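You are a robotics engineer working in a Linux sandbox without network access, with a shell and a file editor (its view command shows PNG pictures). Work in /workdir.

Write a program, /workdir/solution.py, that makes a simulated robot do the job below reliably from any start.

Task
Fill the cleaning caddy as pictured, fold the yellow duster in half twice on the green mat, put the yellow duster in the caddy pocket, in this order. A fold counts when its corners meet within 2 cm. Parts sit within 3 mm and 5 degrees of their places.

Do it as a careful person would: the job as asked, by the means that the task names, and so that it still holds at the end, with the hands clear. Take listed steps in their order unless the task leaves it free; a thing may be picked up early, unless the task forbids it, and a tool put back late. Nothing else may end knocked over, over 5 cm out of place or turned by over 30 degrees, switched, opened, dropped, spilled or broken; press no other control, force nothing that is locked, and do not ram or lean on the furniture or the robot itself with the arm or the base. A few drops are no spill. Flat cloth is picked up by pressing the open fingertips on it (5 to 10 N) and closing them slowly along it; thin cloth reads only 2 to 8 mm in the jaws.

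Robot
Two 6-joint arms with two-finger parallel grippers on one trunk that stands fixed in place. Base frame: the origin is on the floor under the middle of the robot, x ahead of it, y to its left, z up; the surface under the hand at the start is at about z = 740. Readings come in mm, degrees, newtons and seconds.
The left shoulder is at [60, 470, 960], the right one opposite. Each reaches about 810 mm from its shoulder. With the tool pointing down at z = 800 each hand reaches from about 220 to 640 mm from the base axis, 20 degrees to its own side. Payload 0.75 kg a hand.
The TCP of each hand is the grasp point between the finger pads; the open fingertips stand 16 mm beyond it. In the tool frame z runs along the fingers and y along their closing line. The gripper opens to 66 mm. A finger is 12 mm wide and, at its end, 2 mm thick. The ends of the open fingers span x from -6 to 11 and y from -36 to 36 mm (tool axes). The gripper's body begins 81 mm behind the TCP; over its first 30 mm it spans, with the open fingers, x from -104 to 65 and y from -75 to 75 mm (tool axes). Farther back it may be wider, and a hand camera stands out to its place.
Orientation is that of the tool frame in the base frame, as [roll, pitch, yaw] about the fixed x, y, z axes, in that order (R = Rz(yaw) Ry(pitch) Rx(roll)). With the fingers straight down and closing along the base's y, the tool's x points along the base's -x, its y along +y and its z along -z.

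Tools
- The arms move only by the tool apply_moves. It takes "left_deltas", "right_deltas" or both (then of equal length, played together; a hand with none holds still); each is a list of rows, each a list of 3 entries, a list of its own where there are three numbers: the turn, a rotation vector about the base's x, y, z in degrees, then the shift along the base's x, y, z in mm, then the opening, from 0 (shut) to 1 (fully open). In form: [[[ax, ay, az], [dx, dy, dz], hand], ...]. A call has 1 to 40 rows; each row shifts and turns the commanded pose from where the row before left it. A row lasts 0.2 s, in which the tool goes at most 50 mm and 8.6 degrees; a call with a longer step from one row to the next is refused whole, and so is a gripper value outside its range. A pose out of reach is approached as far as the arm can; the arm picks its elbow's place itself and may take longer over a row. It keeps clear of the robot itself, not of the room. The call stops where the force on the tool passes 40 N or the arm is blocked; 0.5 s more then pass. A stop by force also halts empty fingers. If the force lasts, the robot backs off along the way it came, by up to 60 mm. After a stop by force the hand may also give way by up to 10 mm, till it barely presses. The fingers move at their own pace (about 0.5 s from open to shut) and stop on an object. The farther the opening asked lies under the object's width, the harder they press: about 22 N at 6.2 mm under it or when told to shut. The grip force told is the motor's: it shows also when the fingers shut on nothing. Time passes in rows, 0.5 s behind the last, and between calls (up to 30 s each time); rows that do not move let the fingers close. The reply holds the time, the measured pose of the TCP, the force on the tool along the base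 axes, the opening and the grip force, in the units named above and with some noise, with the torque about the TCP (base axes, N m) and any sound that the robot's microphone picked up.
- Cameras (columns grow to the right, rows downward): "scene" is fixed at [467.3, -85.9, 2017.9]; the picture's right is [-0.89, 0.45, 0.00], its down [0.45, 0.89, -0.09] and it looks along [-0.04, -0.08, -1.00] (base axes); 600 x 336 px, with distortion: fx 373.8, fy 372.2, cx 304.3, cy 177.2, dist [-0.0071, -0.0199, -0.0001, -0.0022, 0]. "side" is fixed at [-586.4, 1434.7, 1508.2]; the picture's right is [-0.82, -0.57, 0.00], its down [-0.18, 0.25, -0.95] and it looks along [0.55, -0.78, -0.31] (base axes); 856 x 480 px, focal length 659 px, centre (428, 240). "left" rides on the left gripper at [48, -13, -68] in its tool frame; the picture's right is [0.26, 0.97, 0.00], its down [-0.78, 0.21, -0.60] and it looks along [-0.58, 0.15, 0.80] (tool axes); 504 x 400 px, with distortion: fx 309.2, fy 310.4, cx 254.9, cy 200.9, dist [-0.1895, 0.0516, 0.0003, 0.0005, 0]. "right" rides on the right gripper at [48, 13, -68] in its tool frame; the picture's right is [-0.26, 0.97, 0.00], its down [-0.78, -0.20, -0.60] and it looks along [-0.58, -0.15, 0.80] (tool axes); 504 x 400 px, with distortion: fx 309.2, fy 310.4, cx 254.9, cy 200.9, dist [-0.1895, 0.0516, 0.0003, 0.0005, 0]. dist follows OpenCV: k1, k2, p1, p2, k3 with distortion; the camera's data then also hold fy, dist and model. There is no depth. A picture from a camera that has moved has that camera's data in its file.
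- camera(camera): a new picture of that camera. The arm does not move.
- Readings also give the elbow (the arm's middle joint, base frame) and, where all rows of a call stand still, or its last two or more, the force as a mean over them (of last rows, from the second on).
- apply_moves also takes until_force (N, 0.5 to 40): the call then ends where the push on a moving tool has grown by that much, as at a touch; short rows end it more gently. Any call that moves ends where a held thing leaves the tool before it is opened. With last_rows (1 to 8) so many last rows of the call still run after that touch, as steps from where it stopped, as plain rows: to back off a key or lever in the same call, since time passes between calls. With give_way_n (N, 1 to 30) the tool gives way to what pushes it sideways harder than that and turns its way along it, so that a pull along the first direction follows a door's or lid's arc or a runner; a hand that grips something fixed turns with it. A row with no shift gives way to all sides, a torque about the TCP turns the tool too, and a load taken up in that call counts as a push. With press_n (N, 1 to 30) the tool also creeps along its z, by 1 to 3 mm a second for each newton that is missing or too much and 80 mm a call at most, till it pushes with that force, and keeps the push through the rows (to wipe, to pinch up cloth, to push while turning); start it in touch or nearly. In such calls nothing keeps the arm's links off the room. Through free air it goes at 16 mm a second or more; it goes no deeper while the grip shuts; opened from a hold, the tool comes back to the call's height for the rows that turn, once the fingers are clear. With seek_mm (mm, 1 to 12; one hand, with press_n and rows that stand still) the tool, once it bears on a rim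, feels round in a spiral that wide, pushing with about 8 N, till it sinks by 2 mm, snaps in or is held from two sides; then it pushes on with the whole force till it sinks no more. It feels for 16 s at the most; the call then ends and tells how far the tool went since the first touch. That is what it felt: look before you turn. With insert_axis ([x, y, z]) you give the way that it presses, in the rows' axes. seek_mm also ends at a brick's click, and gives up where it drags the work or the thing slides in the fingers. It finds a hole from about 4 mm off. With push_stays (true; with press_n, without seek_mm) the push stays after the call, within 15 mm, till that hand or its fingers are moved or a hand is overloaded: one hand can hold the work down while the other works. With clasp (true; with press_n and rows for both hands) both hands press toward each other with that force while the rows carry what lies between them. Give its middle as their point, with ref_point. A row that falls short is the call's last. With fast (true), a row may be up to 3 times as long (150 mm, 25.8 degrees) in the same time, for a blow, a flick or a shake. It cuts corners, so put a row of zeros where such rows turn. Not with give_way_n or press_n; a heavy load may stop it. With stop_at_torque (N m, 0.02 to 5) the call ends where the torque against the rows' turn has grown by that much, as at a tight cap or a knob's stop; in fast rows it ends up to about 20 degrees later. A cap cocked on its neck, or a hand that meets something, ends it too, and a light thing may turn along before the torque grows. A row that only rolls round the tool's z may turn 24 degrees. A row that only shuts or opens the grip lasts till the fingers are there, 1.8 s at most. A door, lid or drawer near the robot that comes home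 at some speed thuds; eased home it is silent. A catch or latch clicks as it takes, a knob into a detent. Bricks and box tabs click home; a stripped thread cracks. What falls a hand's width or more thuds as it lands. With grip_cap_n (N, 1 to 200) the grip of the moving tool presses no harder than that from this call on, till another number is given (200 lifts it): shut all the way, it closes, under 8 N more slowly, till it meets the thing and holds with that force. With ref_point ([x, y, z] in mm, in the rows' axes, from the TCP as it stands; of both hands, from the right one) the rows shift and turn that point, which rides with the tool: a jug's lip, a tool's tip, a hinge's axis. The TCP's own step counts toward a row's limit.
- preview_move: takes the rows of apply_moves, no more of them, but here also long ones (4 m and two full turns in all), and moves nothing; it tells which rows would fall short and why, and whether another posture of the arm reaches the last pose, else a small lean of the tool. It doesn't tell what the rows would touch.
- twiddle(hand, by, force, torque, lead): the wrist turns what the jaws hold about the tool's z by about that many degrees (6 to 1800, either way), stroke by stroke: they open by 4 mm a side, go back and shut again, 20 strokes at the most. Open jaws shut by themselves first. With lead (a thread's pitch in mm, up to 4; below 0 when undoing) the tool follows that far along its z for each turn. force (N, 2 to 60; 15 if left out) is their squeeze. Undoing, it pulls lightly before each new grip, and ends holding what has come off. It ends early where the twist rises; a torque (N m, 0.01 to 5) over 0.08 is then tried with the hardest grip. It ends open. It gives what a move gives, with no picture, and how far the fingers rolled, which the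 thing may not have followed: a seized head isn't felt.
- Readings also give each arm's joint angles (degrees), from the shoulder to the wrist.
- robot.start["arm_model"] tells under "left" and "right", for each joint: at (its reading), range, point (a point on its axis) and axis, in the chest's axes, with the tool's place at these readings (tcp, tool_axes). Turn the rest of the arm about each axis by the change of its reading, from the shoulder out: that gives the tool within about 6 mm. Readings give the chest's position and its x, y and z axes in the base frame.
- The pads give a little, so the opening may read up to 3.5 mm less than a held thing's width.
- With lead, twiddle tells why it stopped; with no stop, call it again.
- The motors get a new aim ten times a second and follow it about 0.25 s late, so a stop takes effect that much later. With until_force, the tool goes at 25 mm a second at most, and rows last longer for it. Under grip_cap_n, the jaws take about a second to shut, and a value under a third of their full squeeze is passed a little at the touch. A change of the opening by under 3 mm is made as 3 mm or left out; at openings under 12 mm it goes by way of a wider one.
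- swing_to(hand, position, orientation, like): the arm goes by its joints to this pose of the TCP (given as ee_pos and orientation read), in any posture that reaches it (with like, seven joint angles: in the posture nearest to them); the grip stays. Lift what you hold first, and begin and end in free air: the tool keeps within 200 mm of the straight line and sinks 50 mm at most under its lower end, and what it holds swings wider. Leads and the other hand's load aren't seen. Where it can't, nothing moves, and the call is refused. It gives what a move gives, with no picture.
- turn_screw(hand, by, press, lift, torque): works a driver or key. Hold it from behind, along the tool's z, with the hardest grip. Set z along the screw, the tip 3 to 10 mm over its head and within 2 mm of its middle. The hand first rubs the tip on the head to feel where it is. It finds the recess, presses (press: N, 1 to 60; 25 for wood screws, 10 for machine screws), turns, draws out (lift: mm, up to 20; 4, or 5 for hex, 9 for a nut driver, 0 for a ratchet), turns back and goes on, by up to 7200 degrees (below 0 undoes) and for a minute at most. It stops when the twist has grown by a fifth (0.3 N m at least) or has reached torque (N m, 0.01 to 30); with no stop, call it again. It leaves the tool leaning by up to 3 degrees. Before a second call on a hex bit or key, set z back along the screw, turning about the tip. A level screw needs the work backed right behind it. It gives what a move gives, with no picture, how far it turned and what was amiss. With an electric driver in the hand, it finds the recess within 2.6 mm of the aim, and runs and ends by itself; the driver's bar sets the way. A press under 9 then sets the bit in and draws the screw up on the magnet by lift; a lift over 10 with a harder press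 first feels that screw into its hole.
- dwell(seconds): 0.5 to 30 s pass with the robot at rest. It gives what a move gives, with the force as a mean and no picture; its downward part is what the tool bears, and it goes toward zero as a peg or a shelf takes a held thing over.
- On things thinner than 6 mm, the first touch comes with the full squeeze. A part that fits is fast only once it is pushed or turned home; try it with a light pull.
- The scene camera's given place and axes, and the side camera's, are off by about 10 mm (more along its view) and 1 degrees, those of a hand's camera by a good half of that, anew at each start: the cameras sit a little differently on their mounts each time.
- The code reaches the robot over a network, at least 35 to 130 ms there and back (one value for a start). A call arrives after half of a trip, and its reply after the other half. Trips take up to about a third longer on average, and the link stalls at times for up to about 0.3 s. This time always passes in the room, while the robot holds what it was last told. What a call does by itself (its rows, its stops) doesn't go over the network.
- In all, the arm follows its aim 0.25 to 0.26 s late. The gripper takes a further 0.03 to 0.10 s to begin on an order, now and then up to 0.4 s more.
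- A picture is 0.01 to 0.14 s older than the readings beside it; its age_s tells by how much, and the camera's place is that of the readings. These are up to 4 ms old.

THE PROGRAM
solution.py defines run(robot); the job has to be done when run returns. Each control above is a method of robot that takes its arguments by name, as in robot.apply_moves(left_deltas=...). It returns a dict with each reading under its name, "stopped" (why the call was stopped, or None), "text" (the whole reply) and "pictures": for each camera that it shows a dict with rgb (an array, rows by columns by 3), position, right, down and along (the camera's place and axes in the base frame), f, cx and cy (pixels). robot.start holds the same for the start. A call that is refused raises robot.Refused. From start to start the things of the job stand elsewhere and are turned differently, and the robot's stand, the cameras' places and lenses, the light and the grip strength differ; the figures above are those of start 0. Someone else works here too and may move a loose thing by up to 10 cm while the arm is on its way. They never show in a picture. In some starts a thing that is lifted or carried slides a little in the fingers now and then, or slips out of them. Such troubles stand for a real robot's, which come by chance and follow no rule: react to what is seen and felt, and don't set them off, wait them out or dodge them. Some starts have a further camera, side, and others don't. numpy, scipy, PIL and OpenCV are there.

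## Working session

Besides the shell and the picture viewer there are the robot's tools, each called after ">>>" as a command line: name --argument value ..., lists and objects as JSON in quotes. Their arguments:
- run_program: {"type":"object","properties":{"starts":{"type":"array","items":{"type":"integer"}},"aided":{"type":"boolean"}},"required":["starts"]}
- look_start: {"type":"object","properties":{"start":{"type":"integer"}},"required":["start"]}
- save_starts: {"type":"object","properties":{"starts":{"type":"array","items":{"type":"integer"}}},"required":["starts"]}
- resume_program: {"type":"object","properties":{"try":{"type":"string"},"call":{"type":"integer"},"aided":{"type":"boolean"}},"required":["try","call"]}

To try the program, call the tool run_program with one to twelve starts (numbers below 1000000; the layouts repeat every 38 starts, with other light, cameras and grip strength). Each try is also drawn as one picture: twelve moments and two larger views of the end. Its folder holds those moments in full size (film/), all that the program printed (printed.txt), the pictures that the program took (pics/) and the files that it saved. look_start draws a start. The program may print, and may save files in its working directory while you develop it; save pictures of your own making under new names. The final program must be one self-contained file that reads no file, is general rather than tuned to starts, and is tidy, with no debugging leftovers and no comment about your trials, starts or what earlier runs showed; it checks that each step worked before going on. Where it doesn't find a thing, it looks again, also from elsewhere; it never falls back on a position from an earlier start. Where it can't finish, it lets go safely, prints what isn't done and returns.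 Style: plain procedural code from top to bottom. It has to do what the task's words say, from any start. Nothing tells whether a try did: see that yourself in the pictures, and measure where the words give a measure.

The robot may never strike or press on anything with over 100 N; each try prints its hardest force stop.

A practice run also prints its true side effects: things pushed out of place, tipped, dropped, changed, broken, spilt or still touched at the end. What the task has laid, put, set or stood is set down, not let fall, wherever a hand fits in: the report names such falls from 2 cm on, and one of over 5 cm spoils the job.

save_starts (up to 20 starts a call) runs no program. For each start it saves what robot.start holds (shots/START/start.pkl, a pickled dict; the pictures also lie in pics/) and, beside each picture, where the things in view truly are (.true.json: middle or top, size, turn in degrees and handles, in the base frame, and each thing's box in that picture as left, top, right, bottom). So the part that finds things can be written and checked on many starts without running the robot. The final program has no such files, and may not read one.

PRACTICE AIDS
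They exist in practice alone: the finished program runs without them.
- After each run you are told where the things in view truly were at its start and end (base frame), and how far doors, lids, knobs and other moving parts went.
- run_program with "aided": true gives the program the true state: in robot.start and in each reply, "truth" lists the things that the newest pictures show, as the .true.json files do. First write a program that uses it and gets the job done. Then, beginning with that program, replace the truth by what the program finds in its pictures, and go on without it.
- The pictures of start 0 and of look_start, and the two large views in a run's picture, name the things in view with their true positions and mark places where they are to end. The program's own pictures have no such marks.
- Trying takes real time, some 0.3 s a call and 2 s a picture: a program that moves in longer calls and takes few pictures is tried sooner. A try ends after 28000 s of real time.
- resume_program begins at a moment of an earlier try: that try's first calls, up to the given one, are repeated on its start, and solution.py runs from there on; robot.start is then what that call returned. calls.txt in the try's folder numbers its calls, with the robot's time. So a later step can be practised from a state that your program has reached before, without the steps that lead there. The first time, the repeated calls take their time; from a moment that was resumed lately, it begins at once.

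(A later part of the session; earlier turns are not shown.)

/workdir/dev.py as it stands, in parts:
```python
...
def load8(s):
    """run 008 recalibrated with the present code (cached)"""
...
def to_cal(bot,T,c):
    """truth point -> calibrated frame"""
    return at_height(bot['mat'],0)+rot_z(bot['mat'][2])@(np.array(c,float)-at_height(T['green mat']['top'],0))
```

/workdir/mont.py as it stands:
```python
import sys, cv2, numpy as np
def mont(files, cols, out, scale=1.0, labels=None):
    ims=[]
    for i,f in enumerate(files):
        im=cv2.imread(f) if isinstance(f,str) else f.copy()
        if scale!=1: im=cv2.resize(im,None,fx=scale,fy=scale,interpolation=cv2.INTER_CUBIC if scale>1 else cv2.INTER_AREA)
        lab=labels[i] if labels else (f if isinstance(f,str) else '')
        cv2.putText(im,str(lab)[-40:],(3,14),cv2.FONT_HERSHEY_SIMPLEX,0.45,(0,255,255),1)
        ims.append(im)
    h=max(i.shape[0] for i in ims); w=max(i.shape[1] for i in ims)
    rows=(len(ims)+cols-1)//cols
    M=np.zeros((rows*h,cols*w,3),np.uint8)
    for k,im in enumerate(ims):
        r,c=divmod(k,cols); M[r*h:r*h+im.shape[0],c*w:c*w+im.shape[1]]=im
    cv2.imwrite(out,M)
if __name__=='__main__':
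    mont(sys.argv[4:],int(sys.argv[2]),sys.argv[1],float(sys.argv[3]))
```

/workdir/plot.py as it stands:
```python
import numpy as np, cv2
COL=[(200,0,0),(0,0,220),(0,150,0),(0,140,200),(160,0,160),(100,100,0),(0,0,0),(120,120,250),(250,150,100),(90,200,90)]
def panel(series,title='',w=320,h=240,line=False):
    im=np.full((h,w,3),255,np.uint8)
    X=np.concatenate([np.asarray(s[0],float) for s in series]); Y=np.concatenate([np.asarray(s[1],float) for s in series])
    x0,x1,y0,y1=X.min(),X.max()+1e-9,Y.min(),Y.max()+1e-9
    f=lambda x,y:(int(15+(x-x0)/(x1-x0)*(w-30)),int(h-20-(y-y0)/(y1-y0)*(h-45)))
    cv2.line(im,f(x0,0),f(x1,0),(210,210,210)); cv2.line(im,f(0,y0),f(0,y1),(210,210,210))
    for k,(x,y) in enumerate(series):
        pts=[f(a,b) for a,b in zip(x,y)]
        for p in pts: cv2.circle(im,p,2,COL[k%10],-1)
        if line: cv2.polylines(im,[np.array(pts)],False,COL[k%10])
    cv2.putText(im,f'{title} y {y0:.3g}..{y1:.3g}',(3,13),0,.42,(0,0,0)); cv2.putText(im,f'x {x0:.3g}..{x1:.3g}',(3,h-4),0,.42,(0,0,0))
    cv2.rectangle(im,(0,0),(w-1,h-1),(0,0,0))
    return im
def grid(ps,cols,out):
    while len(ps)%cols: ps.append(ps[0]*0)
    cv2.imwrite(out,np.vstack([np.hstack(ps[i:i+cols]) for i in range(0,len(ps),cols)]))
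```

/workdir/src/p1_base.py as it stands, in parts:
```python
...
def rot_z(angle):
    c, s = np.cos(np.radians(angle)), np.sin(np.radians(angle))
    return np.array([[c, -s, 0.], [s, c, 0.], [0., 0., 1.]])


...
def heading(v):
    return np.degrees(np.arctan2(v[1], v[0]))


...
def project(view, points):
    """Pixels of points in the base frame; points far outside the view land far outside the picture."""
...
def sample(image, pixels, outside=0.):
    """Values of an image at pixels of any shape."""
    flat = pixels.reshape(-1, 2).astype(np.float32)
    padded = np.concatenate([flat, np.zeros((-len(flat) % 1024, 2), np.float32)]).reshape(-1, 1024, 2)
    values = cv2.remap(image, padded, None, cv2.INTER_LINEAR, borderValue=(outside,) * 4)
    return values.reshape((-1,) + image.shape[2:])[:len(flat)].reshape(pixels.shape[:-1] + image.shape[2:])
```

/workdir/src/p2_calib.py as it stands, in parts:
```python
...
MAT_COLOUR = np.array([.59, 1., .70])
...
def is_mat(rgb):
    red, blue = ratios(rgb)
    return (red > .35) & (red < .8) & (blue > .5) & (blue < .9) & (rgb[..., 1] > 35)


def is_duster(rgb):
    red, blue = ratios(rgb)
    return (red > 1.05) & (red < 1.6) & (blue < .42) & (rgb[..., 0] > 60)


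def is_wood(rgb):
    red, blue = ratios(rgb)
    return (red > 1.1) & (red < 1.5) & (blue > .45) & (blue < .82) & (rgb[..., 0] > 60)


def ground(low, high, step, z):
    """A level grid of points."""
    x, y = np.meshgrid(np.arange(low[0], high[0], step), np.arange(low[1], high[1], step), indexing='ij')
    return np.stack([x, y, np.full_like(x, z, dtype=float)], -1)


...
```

View /workdir/v/a.png

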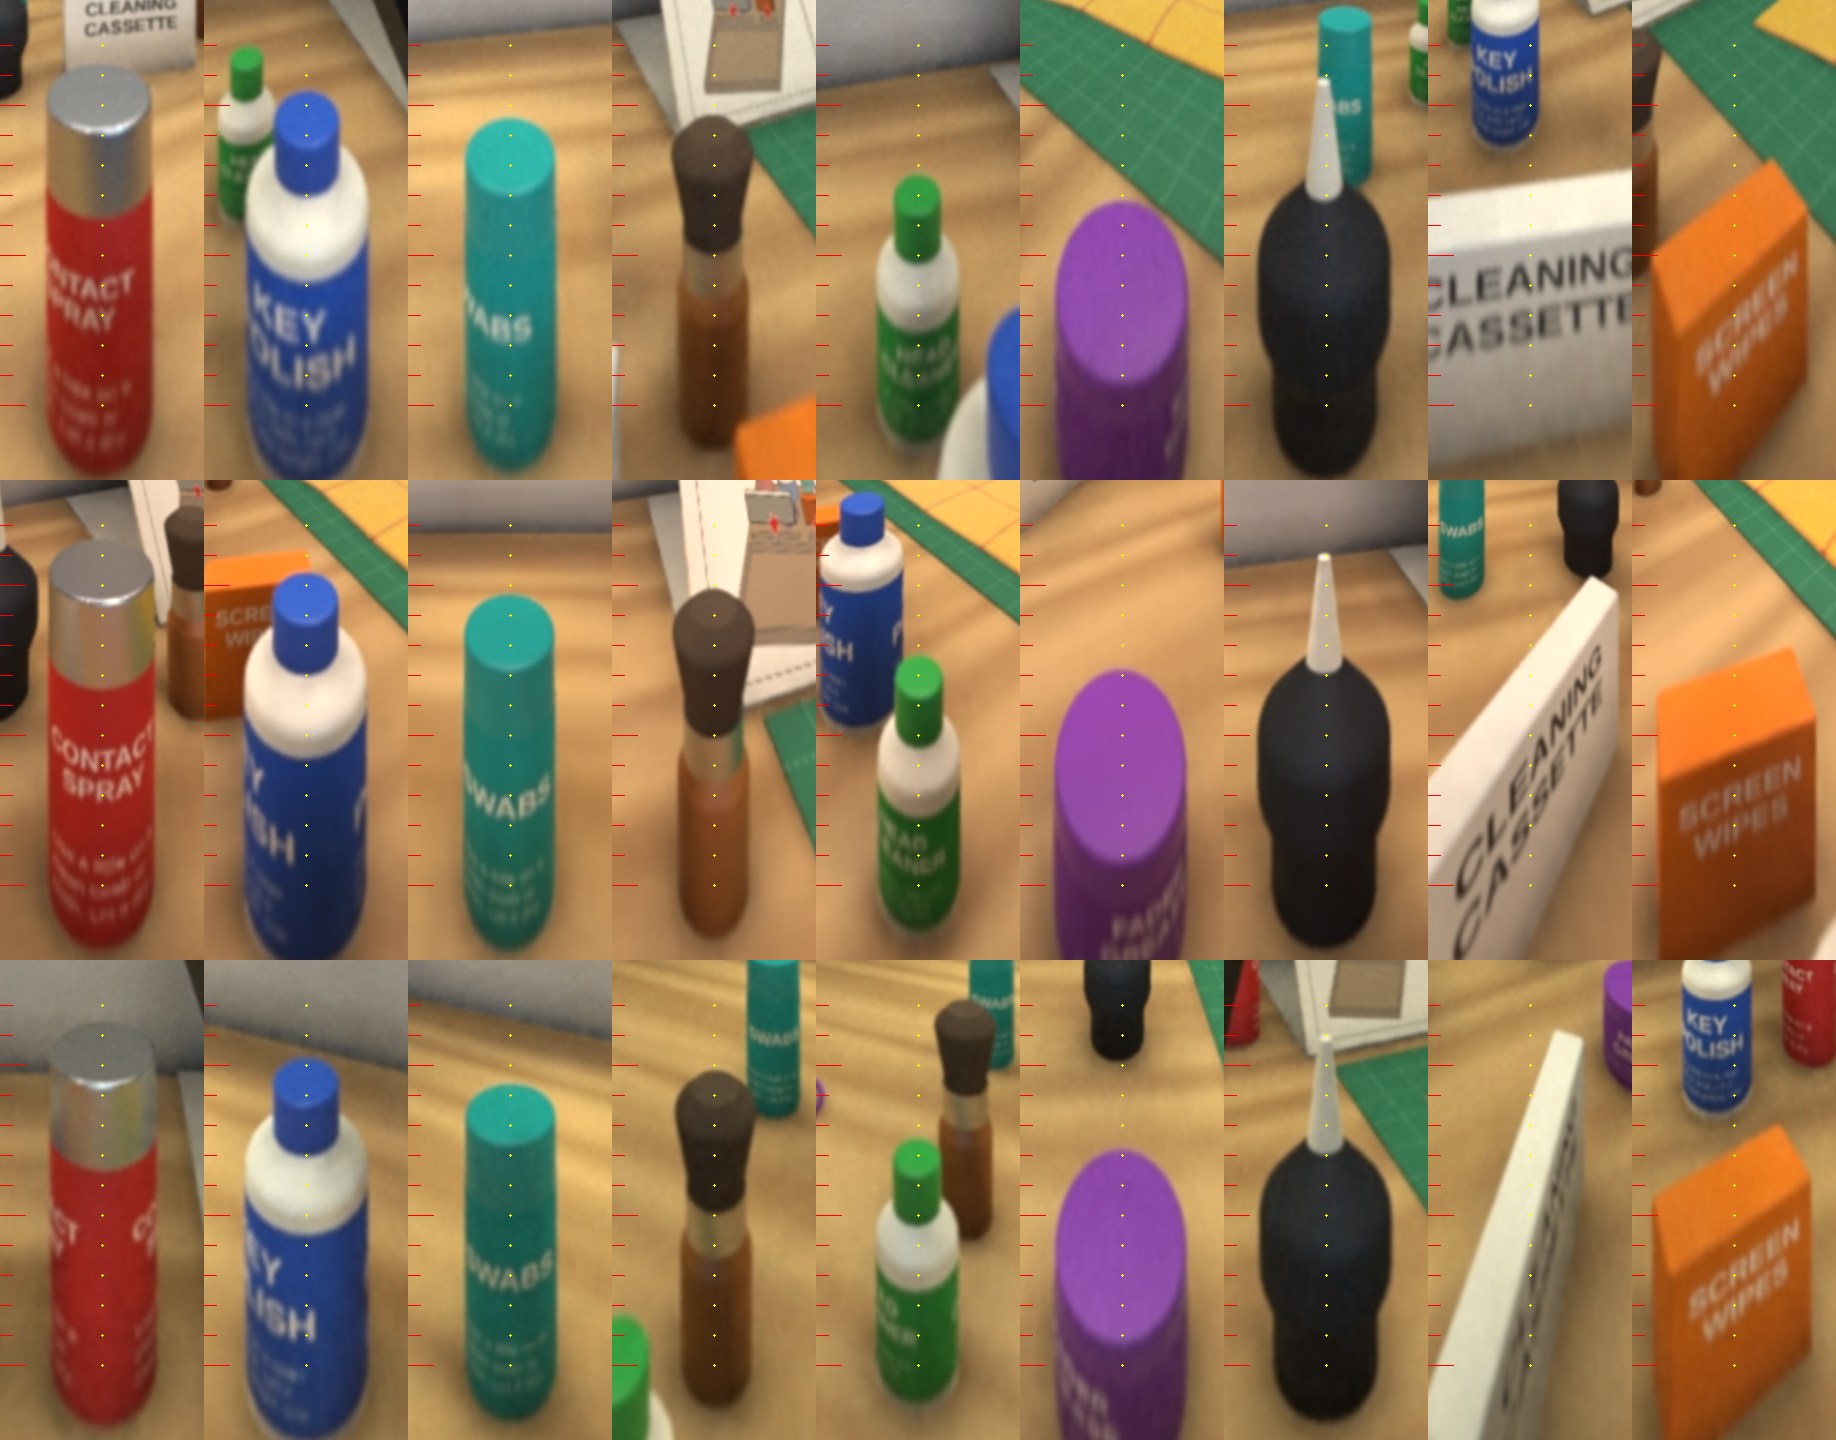

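```bash
cd /workdir && cat > t_col.py <<'E'
from dev import *
from plot import *
bands={'red':('contact spray can',17.5,10,70),'silver':('contact spray can',17.3,82,102),'blue':('key polish bottle',20,8,58),'bluecap':('key polish bottle',10.5,82,94),'white':('key polish bottle',17,70,72),'teal':('swab tube',15,8,82),
'brown':('key brush',12,6,38),'dark':('key brush',12.5,72,84),'green':('head cleaner bottle',13.5,6,38),'greencap':('head cleaner bottle',7.7,58,68),'purple':('fader grease pot',21.5,6,44),'black':('dust blower',22,32,52)}
S={}
rng=np.random.default_rng(0)
for s in (0,3,12,18,21,26):
    bot,V,T=load8(s)
    W=[v for v in V if v['camera']=='left']
    m=np.array([np.median(v['rgb'][is_mat(v['rgb'])],0) for v in W if v['tag']=='mat']); w=np.array([np.median(v['rgb'][is_wood(v['rgb'])],0) for v in W])
    print(s,'mat G',m[:,1].round(),'\n  wood R',w[:,0].round(),'\n  mean',np.array([v['rgb'].mean() for v in W]).round(),np.median(m/m[:,1:2],0),np.median(w/w[:,1:2],0))
    gain=MAT_COLOUR/np.median(m/m[:,1:2],0)
    for v in W:
        if v['tag']=='mat': continue
        rgb=v['rgb']*gain; wd=rgb[is_wood(rgb)]; rgb=rgb*150/np.median(wd[:,0])
        S.setdefault('wood',[]).append(rng.choice(rgb[is_wood(rgb)],30))
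        if is_mat(rgb).sum()>5000: S.setdefault('mat',[]).append(rng.choice(rgb[is_mat(rgb)],30))
        if is_duster(rgb).sum()>15000: S.setdefault('duster',[]).append(rng.choice(rgb[is_duster(rgb)],30))
        for k,(n,r,z0,z1) in bands.items():
            if v['tag']!=n: continue
            c=to_cal(bot,T,T[n]['centre']); c[2]=T[n]['foot_top_z'][0]; a=np.radians(heading(v['p']-c)+rng.uniform(-55,55,200))
            S.setdefault(k,[]).append(sample(rgb,project(v,c+np.c_[r*np.cos(a),r*np.sin(a),rng.uniform(z0,z1,200)])))
        for k,n in (('orange','screen wipes pack'),('cass','cleaning cassette box')):
            if v['tag']==n: S.setdefault(k,[]).append(sample(rgb,project(v,to_cal(bot,T,T[n]['centre'])+(rng.uniform(-.4,.4,(200,3))*T[n]['size'])@rot_z(T[n]['yaw']).T)))
for k,x in S.items():
    x=np.concatenate(x)+6; f=np.c_[np.log(x[:,0]/x[:,1]),np.log(x[:,2]/x[:,1]),np.log(x.max(1)/156)]
    print('%9s'%k,np.median(x-6,0).round(),*np.percentile(f,[10,50,90],axis=0).T)
E
python3 t_col.py
```

```text
0 mat G [117. 108. 109.  99. 105. 107. 111. 114. 115. 108. 116. 107.] 
  wood R [157. 149. 156. 132. 140. 149. 152. 152. 162. 147. 151. 155. 175. 161. 164. 167. 169. 141. 163. 134. 147. 148. 147. 140. 133.] 
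  mean [ 84.  82.  77.  79.  83.  94.  96.  92.  91.  83.  82.  83.  97. 102. 101.  92. 100.  87.  98.  89.  86.  84.  87.  84.  85.] [0.59 1.   0.73] [1.28 1.   0.66]
3 mat G [116. 109. 105. 101. 102. 108. 106.  98. 103. 114. 111. 115.] 
  wood R [158. 157. 158. 142. 148. 160. 155. 150. 151. 174. 168. 160. 163. 169. 164. 157. 143. 160. 153. 149. 161. 161. 143. 154. 164.] 
  mean [ 85.  86.  90.  88.  93. 102.  96.  89.  81. 104.  93.  92.  94. 102.  97.  87.  90.  90.  90. 102.  85.  92.  88.  90.  98.] [0.61 1.   0.71] [1.34 1.   0.64]
12 mat G [108. 110. 112. 113.  97. 104.  96. 109. 110. 103. 109. 102.] 
  wood R [149. 156. 150. 155. 116. 142. 138. 152. 151. 146. 153. 144. 158. 156. 158. 163. 137. 148. 133. 148. 145. 174. 141. 149. 153.] 
  mean [ 89.  85.  83.  83.  76.  89.  86.  87.  81.  80.  91.  84.  96. 100.  98. 101.  80.  96.  86.  92.  81. 105.  86.  91.  93.] [0.53 1.   0.76] [1.21 1.   0.69]
18 mat G [105. 103.  99. 109. 106. 107. 113. 113. 114. 117. 104. 103.] 
  wood R [143. 145. 142. 136. 148. 152. 155. 154. 159. 165. 150. 148. 166. 162. 181. 167. 142. 155. 158. 156. 164. 164. 151. 148. 149.] 
  mean [ 77.  83.  83.  85.  91.  91.  98.  96.  85.  91.  91.  83.  93.  96. 108.  87.  94.  95.  89.  87.  91.  95.  87.  80.  83.] [0.55 1.   0.68] [1.26 1.   0.62]
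21 mat G [111. 104. 106. 108. 108. 110. 105. 113. 118. 102. 104. 104.] 
  wood R [157. 126. 149. 143. 143. 146. 148. 161. 170. 140. 146. 149. 161. 144. 157. 148. 138. 139. 146. 126. 153. 150. 138. 155.] 
  mean [89. 71. 77. 87. 86. 90. 83. 86. 91. 75. 79. 80. 97. 92. 99. 87. 89. 94. 87. 88. 93. 93. 90. 97.] [0.55 1.   0.75] [1.23 1.   0.68]
26 mat G [117. 107. 102. 103.  97. 105. 107. 113. 101. 111.  99. 105.] 
  wood R [157. 147. 144. 141. 132. 144. 147. 157. 138. 156. 138. 146. 153. 163. 139. 149. 140. 126. 165. 148. 157. 146. 147. 153. 151.] 
  mean [ 86.  81.  83.  85.  79.  91.  89.  97.  79.  95.  84.  81.  89. 100.  84.  85.  88.  84.  87.  87.  91.  87.  92.  89.  88.] [0.55 1.   0.7 ] [1.24 1.   0.64]
     wood [151. 114.  72.] [0.22 0.26 0.3 ] [-0.47 -0.43 -0.37] [-0.32  0.01  0.14]
      mat [ 55. 100.  69.] [-0.62 -0.56 -0.41] [-0.37 -0.35 -0.29] [-0.56 -0.39 -0.29]
      red [113.  29.  22.] [0.68 1.27 1.38] [-0.34 -0.26 -0.15] [-0.45 -0.27 -0.09]
   silver [106.  85.  60.] [0.07 0.18 0.28] [-0.46 -0.29 -0.13] [-0.68 -0.33 -0.17]
     blue [32. 47. 82.] [-0.42 -0.26 -0.02] [0.19 0.51 0.61] [-0.85 -0.58 -0.34]
  bluecap [ 39.  54. 101.] [-0.37 -0.3  -0.21] [0.53 0.59 0.63] [-0.49 -0.38 -0.17]
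    white [192. 178. 160.] [0.03 0.07 0.08] [-0.13 -0.12 -0.08] [0.14 0.24 0.34]
     teal [27. 77. 65.] [-1.17 -0.93 -0.46] [-0.22 -0.15 -0.09] [-0.87 -0.63 -0.4 ]
    brown [79. 45. 20.] [0.43 0.52 0.55] [-0.74 -0.68 -0.58] [-0.88 -0.6  -0.36]
     dark [46. 34. 23.] [0.21 0.26 0.3 ] [-0.41 -0.31 -0.24] [-1.31 -1.11 -0.92]
    green [35. 64. 27.] [-0.79 -0.51 -0.19] [-0.91 -0.76 -0.48] [-1.   -0.8  -0.59]
 greencap [36. 77. 31.] [-0.82 -0.71 -0.49] [-0.87 -0.81 -0.74] [-0.76 -0.63 -0.49]
   purple [69. 34. 62.] [0.39 0.62 0.72] [0.15 0.54 0.67] [-0.91 -0.74 -0.54]
    black [25. 23. 21.] [0.03 0.08 0.18] [-0.2  -0.06 -0.  ] [-1.71 -1.62 -1.45]
     cass [124. 109.  92.] [0.06 0.11 0.19] [-0.23 -0.17 -0.11] [-0.5  -0.18  0.25]
   orange [139.  72.  28.] [0.41 0.67 0.76] [-1.21 -1.01 -0.38] [-0.37 -0.08  0.27]
   duster [205. 154.  44.] [0.25 0.26 0.34] [-1.27 -1.17 -0.96] [0.19 0.3  0.37]
```

```bash
cd /workdir && cat > t_col2.py <<'E'
from dev import *
rng=np.random.default_rng(0); ims=[]
def feat(x):
    x=np.concatenate(x)+6; f=np.c_[np.log(x[:,0]/x[:,1]),np.log(x[:,2]/x[:,1]),np.log(x.max(1)/156)]
    return np.median(x-6,0).round(),*np.percentile(np.c_[f,f[:,0]+f[:,1]],[5,50,95],axis=0).T
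for s in (0,3,12,18,21,26):
    bot,V,T=load8(s); c=T['cleaning caddy']; C=to_cal(bot,T,c['centre']); C[2]=c['foot_top_z'][1]; Rc=rot_z(c['yaw']+bot['mat'][2])
    W=[v for v in V if v['camera']=='right']
    m=np.array([np.median(v['rgb'][is_mat(v['rgb'])],0) for v in W if v['tag']=='mat']); gain=MAT_COLOUR/np.median(m/m[:,1:2],0)
    top=[];wood=[]
    for v in W:
        if v['tag']!='caddy': continue
        P=np.c_[rng.uniform(-95,95,200),rng.choice([57,114,170],200),np.zeros(200)]; x=sample(v['rgb']*gain.astype(np.float32),project(v,C+P@Rc.T)); top.append(x[x.max(1)>55])
        P=np.c_[rng.choice([-125,125],200),rng.uniform(0,170,200),np.zeros(200)-26]; x=sample(v['rgb']*gain.astype(np.float32),project(v,C+P@Rc.T)); wood.append(x[(x.max(1)>65)&(x[:,0]>x[:,1]*1.1)])
    print(s,'top',*feat(top)); print(s,'wood',*feat(wood))
    for v in [V[0]]+[v for v in W if v['tag']=='caddy'][1:8:2]:
        G=ground((-140,-200),(140,200),1,0).transpose(1,0,2)[::-1]
        ims.append(np.clip(sample(v['rgb'],project(v,C+G@Rc.T))[...,::-1],0,255).astype(np.uint8))
mont(ims,10,'v/a.png',.7,['']*30)
E
python3 t_col2.py
```

```text
0 top [116.  83.  56.] [0.27 0.32 0.36] [-0.48 -0.38 -0.25] [-0.43 -0.24 -0.05] [-0.14 -0.06  0.02]
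0 wood [144. 109.  70.] [0.22 0.26 0.34] [-0.46 -0.42 -0.38] [-0.29 -0.04  0.14] [-0.22 -0.15 -0.06]
3 top [129.  91.  63.] [0.28 0.33 0.37] [-0.44 -0.36 -0.25] [-0.35 -0.15  0.04] [-0.08 -0.03  0.04]
3 wood [154. 117.  75.] [0.22 0.26 0.36] [-0.45 -0.42 -0.37] [-0.29  0.03  0.25] [-0.2  -0.15 -0.04]
12 top [125.  86.  58.] [0.3  0.36 0.4 ] [-0.46 -0.36 -0.24] [-0.4  -0.18  0.02] [-0.07 -0.01  0.06]
12 wood [148. 108.  70.] [0.25 0.28 0.37] [-0.46 -0.4  -0.36] [-0.29 -0.02  0.21] [-0.17 -0.12 -0.01]
18 top [132.  92.  63.] [0.29 0.35 0.39] [-0.45 -0.36 -0.25] [-0.3  -0.13  0.06] [-0.07 -0.02  0.04]
18 wood [150. 111.  75.] [0.25 0.28 0.38] [-0.47 -0.4  -0.32] [-0.21  0.    0.29] [-0.2  -0.11 -0.  ]
21 top [105.  74.  50.] [0.27 0.33 0.37] [-0.47 -0.38 -0.24] [-0.52 -0.34 -0.15] [-0.11 -0.04  0.04]
21 wood [131. 101.  64.] [0.23 0.26 0.34] [-0.46 -0.42 -0.37] [-0.38 -0.13  0.05] [-0.2  -0.16 -0.06]
26 top [133.  94.  65.] [0.28 0.34 0.38] [-0.44 -0.36 -0.22] [-0.3  -0.12  0.07] [-0.08 -0.03  0.07]
26 wood [152. 111.  74.] [0.25 0.29 0.37] [-0.47 -0.43 -0.17] [-0.17  0.01  0.19] [-0.18 -0.13  0.1 ]
```

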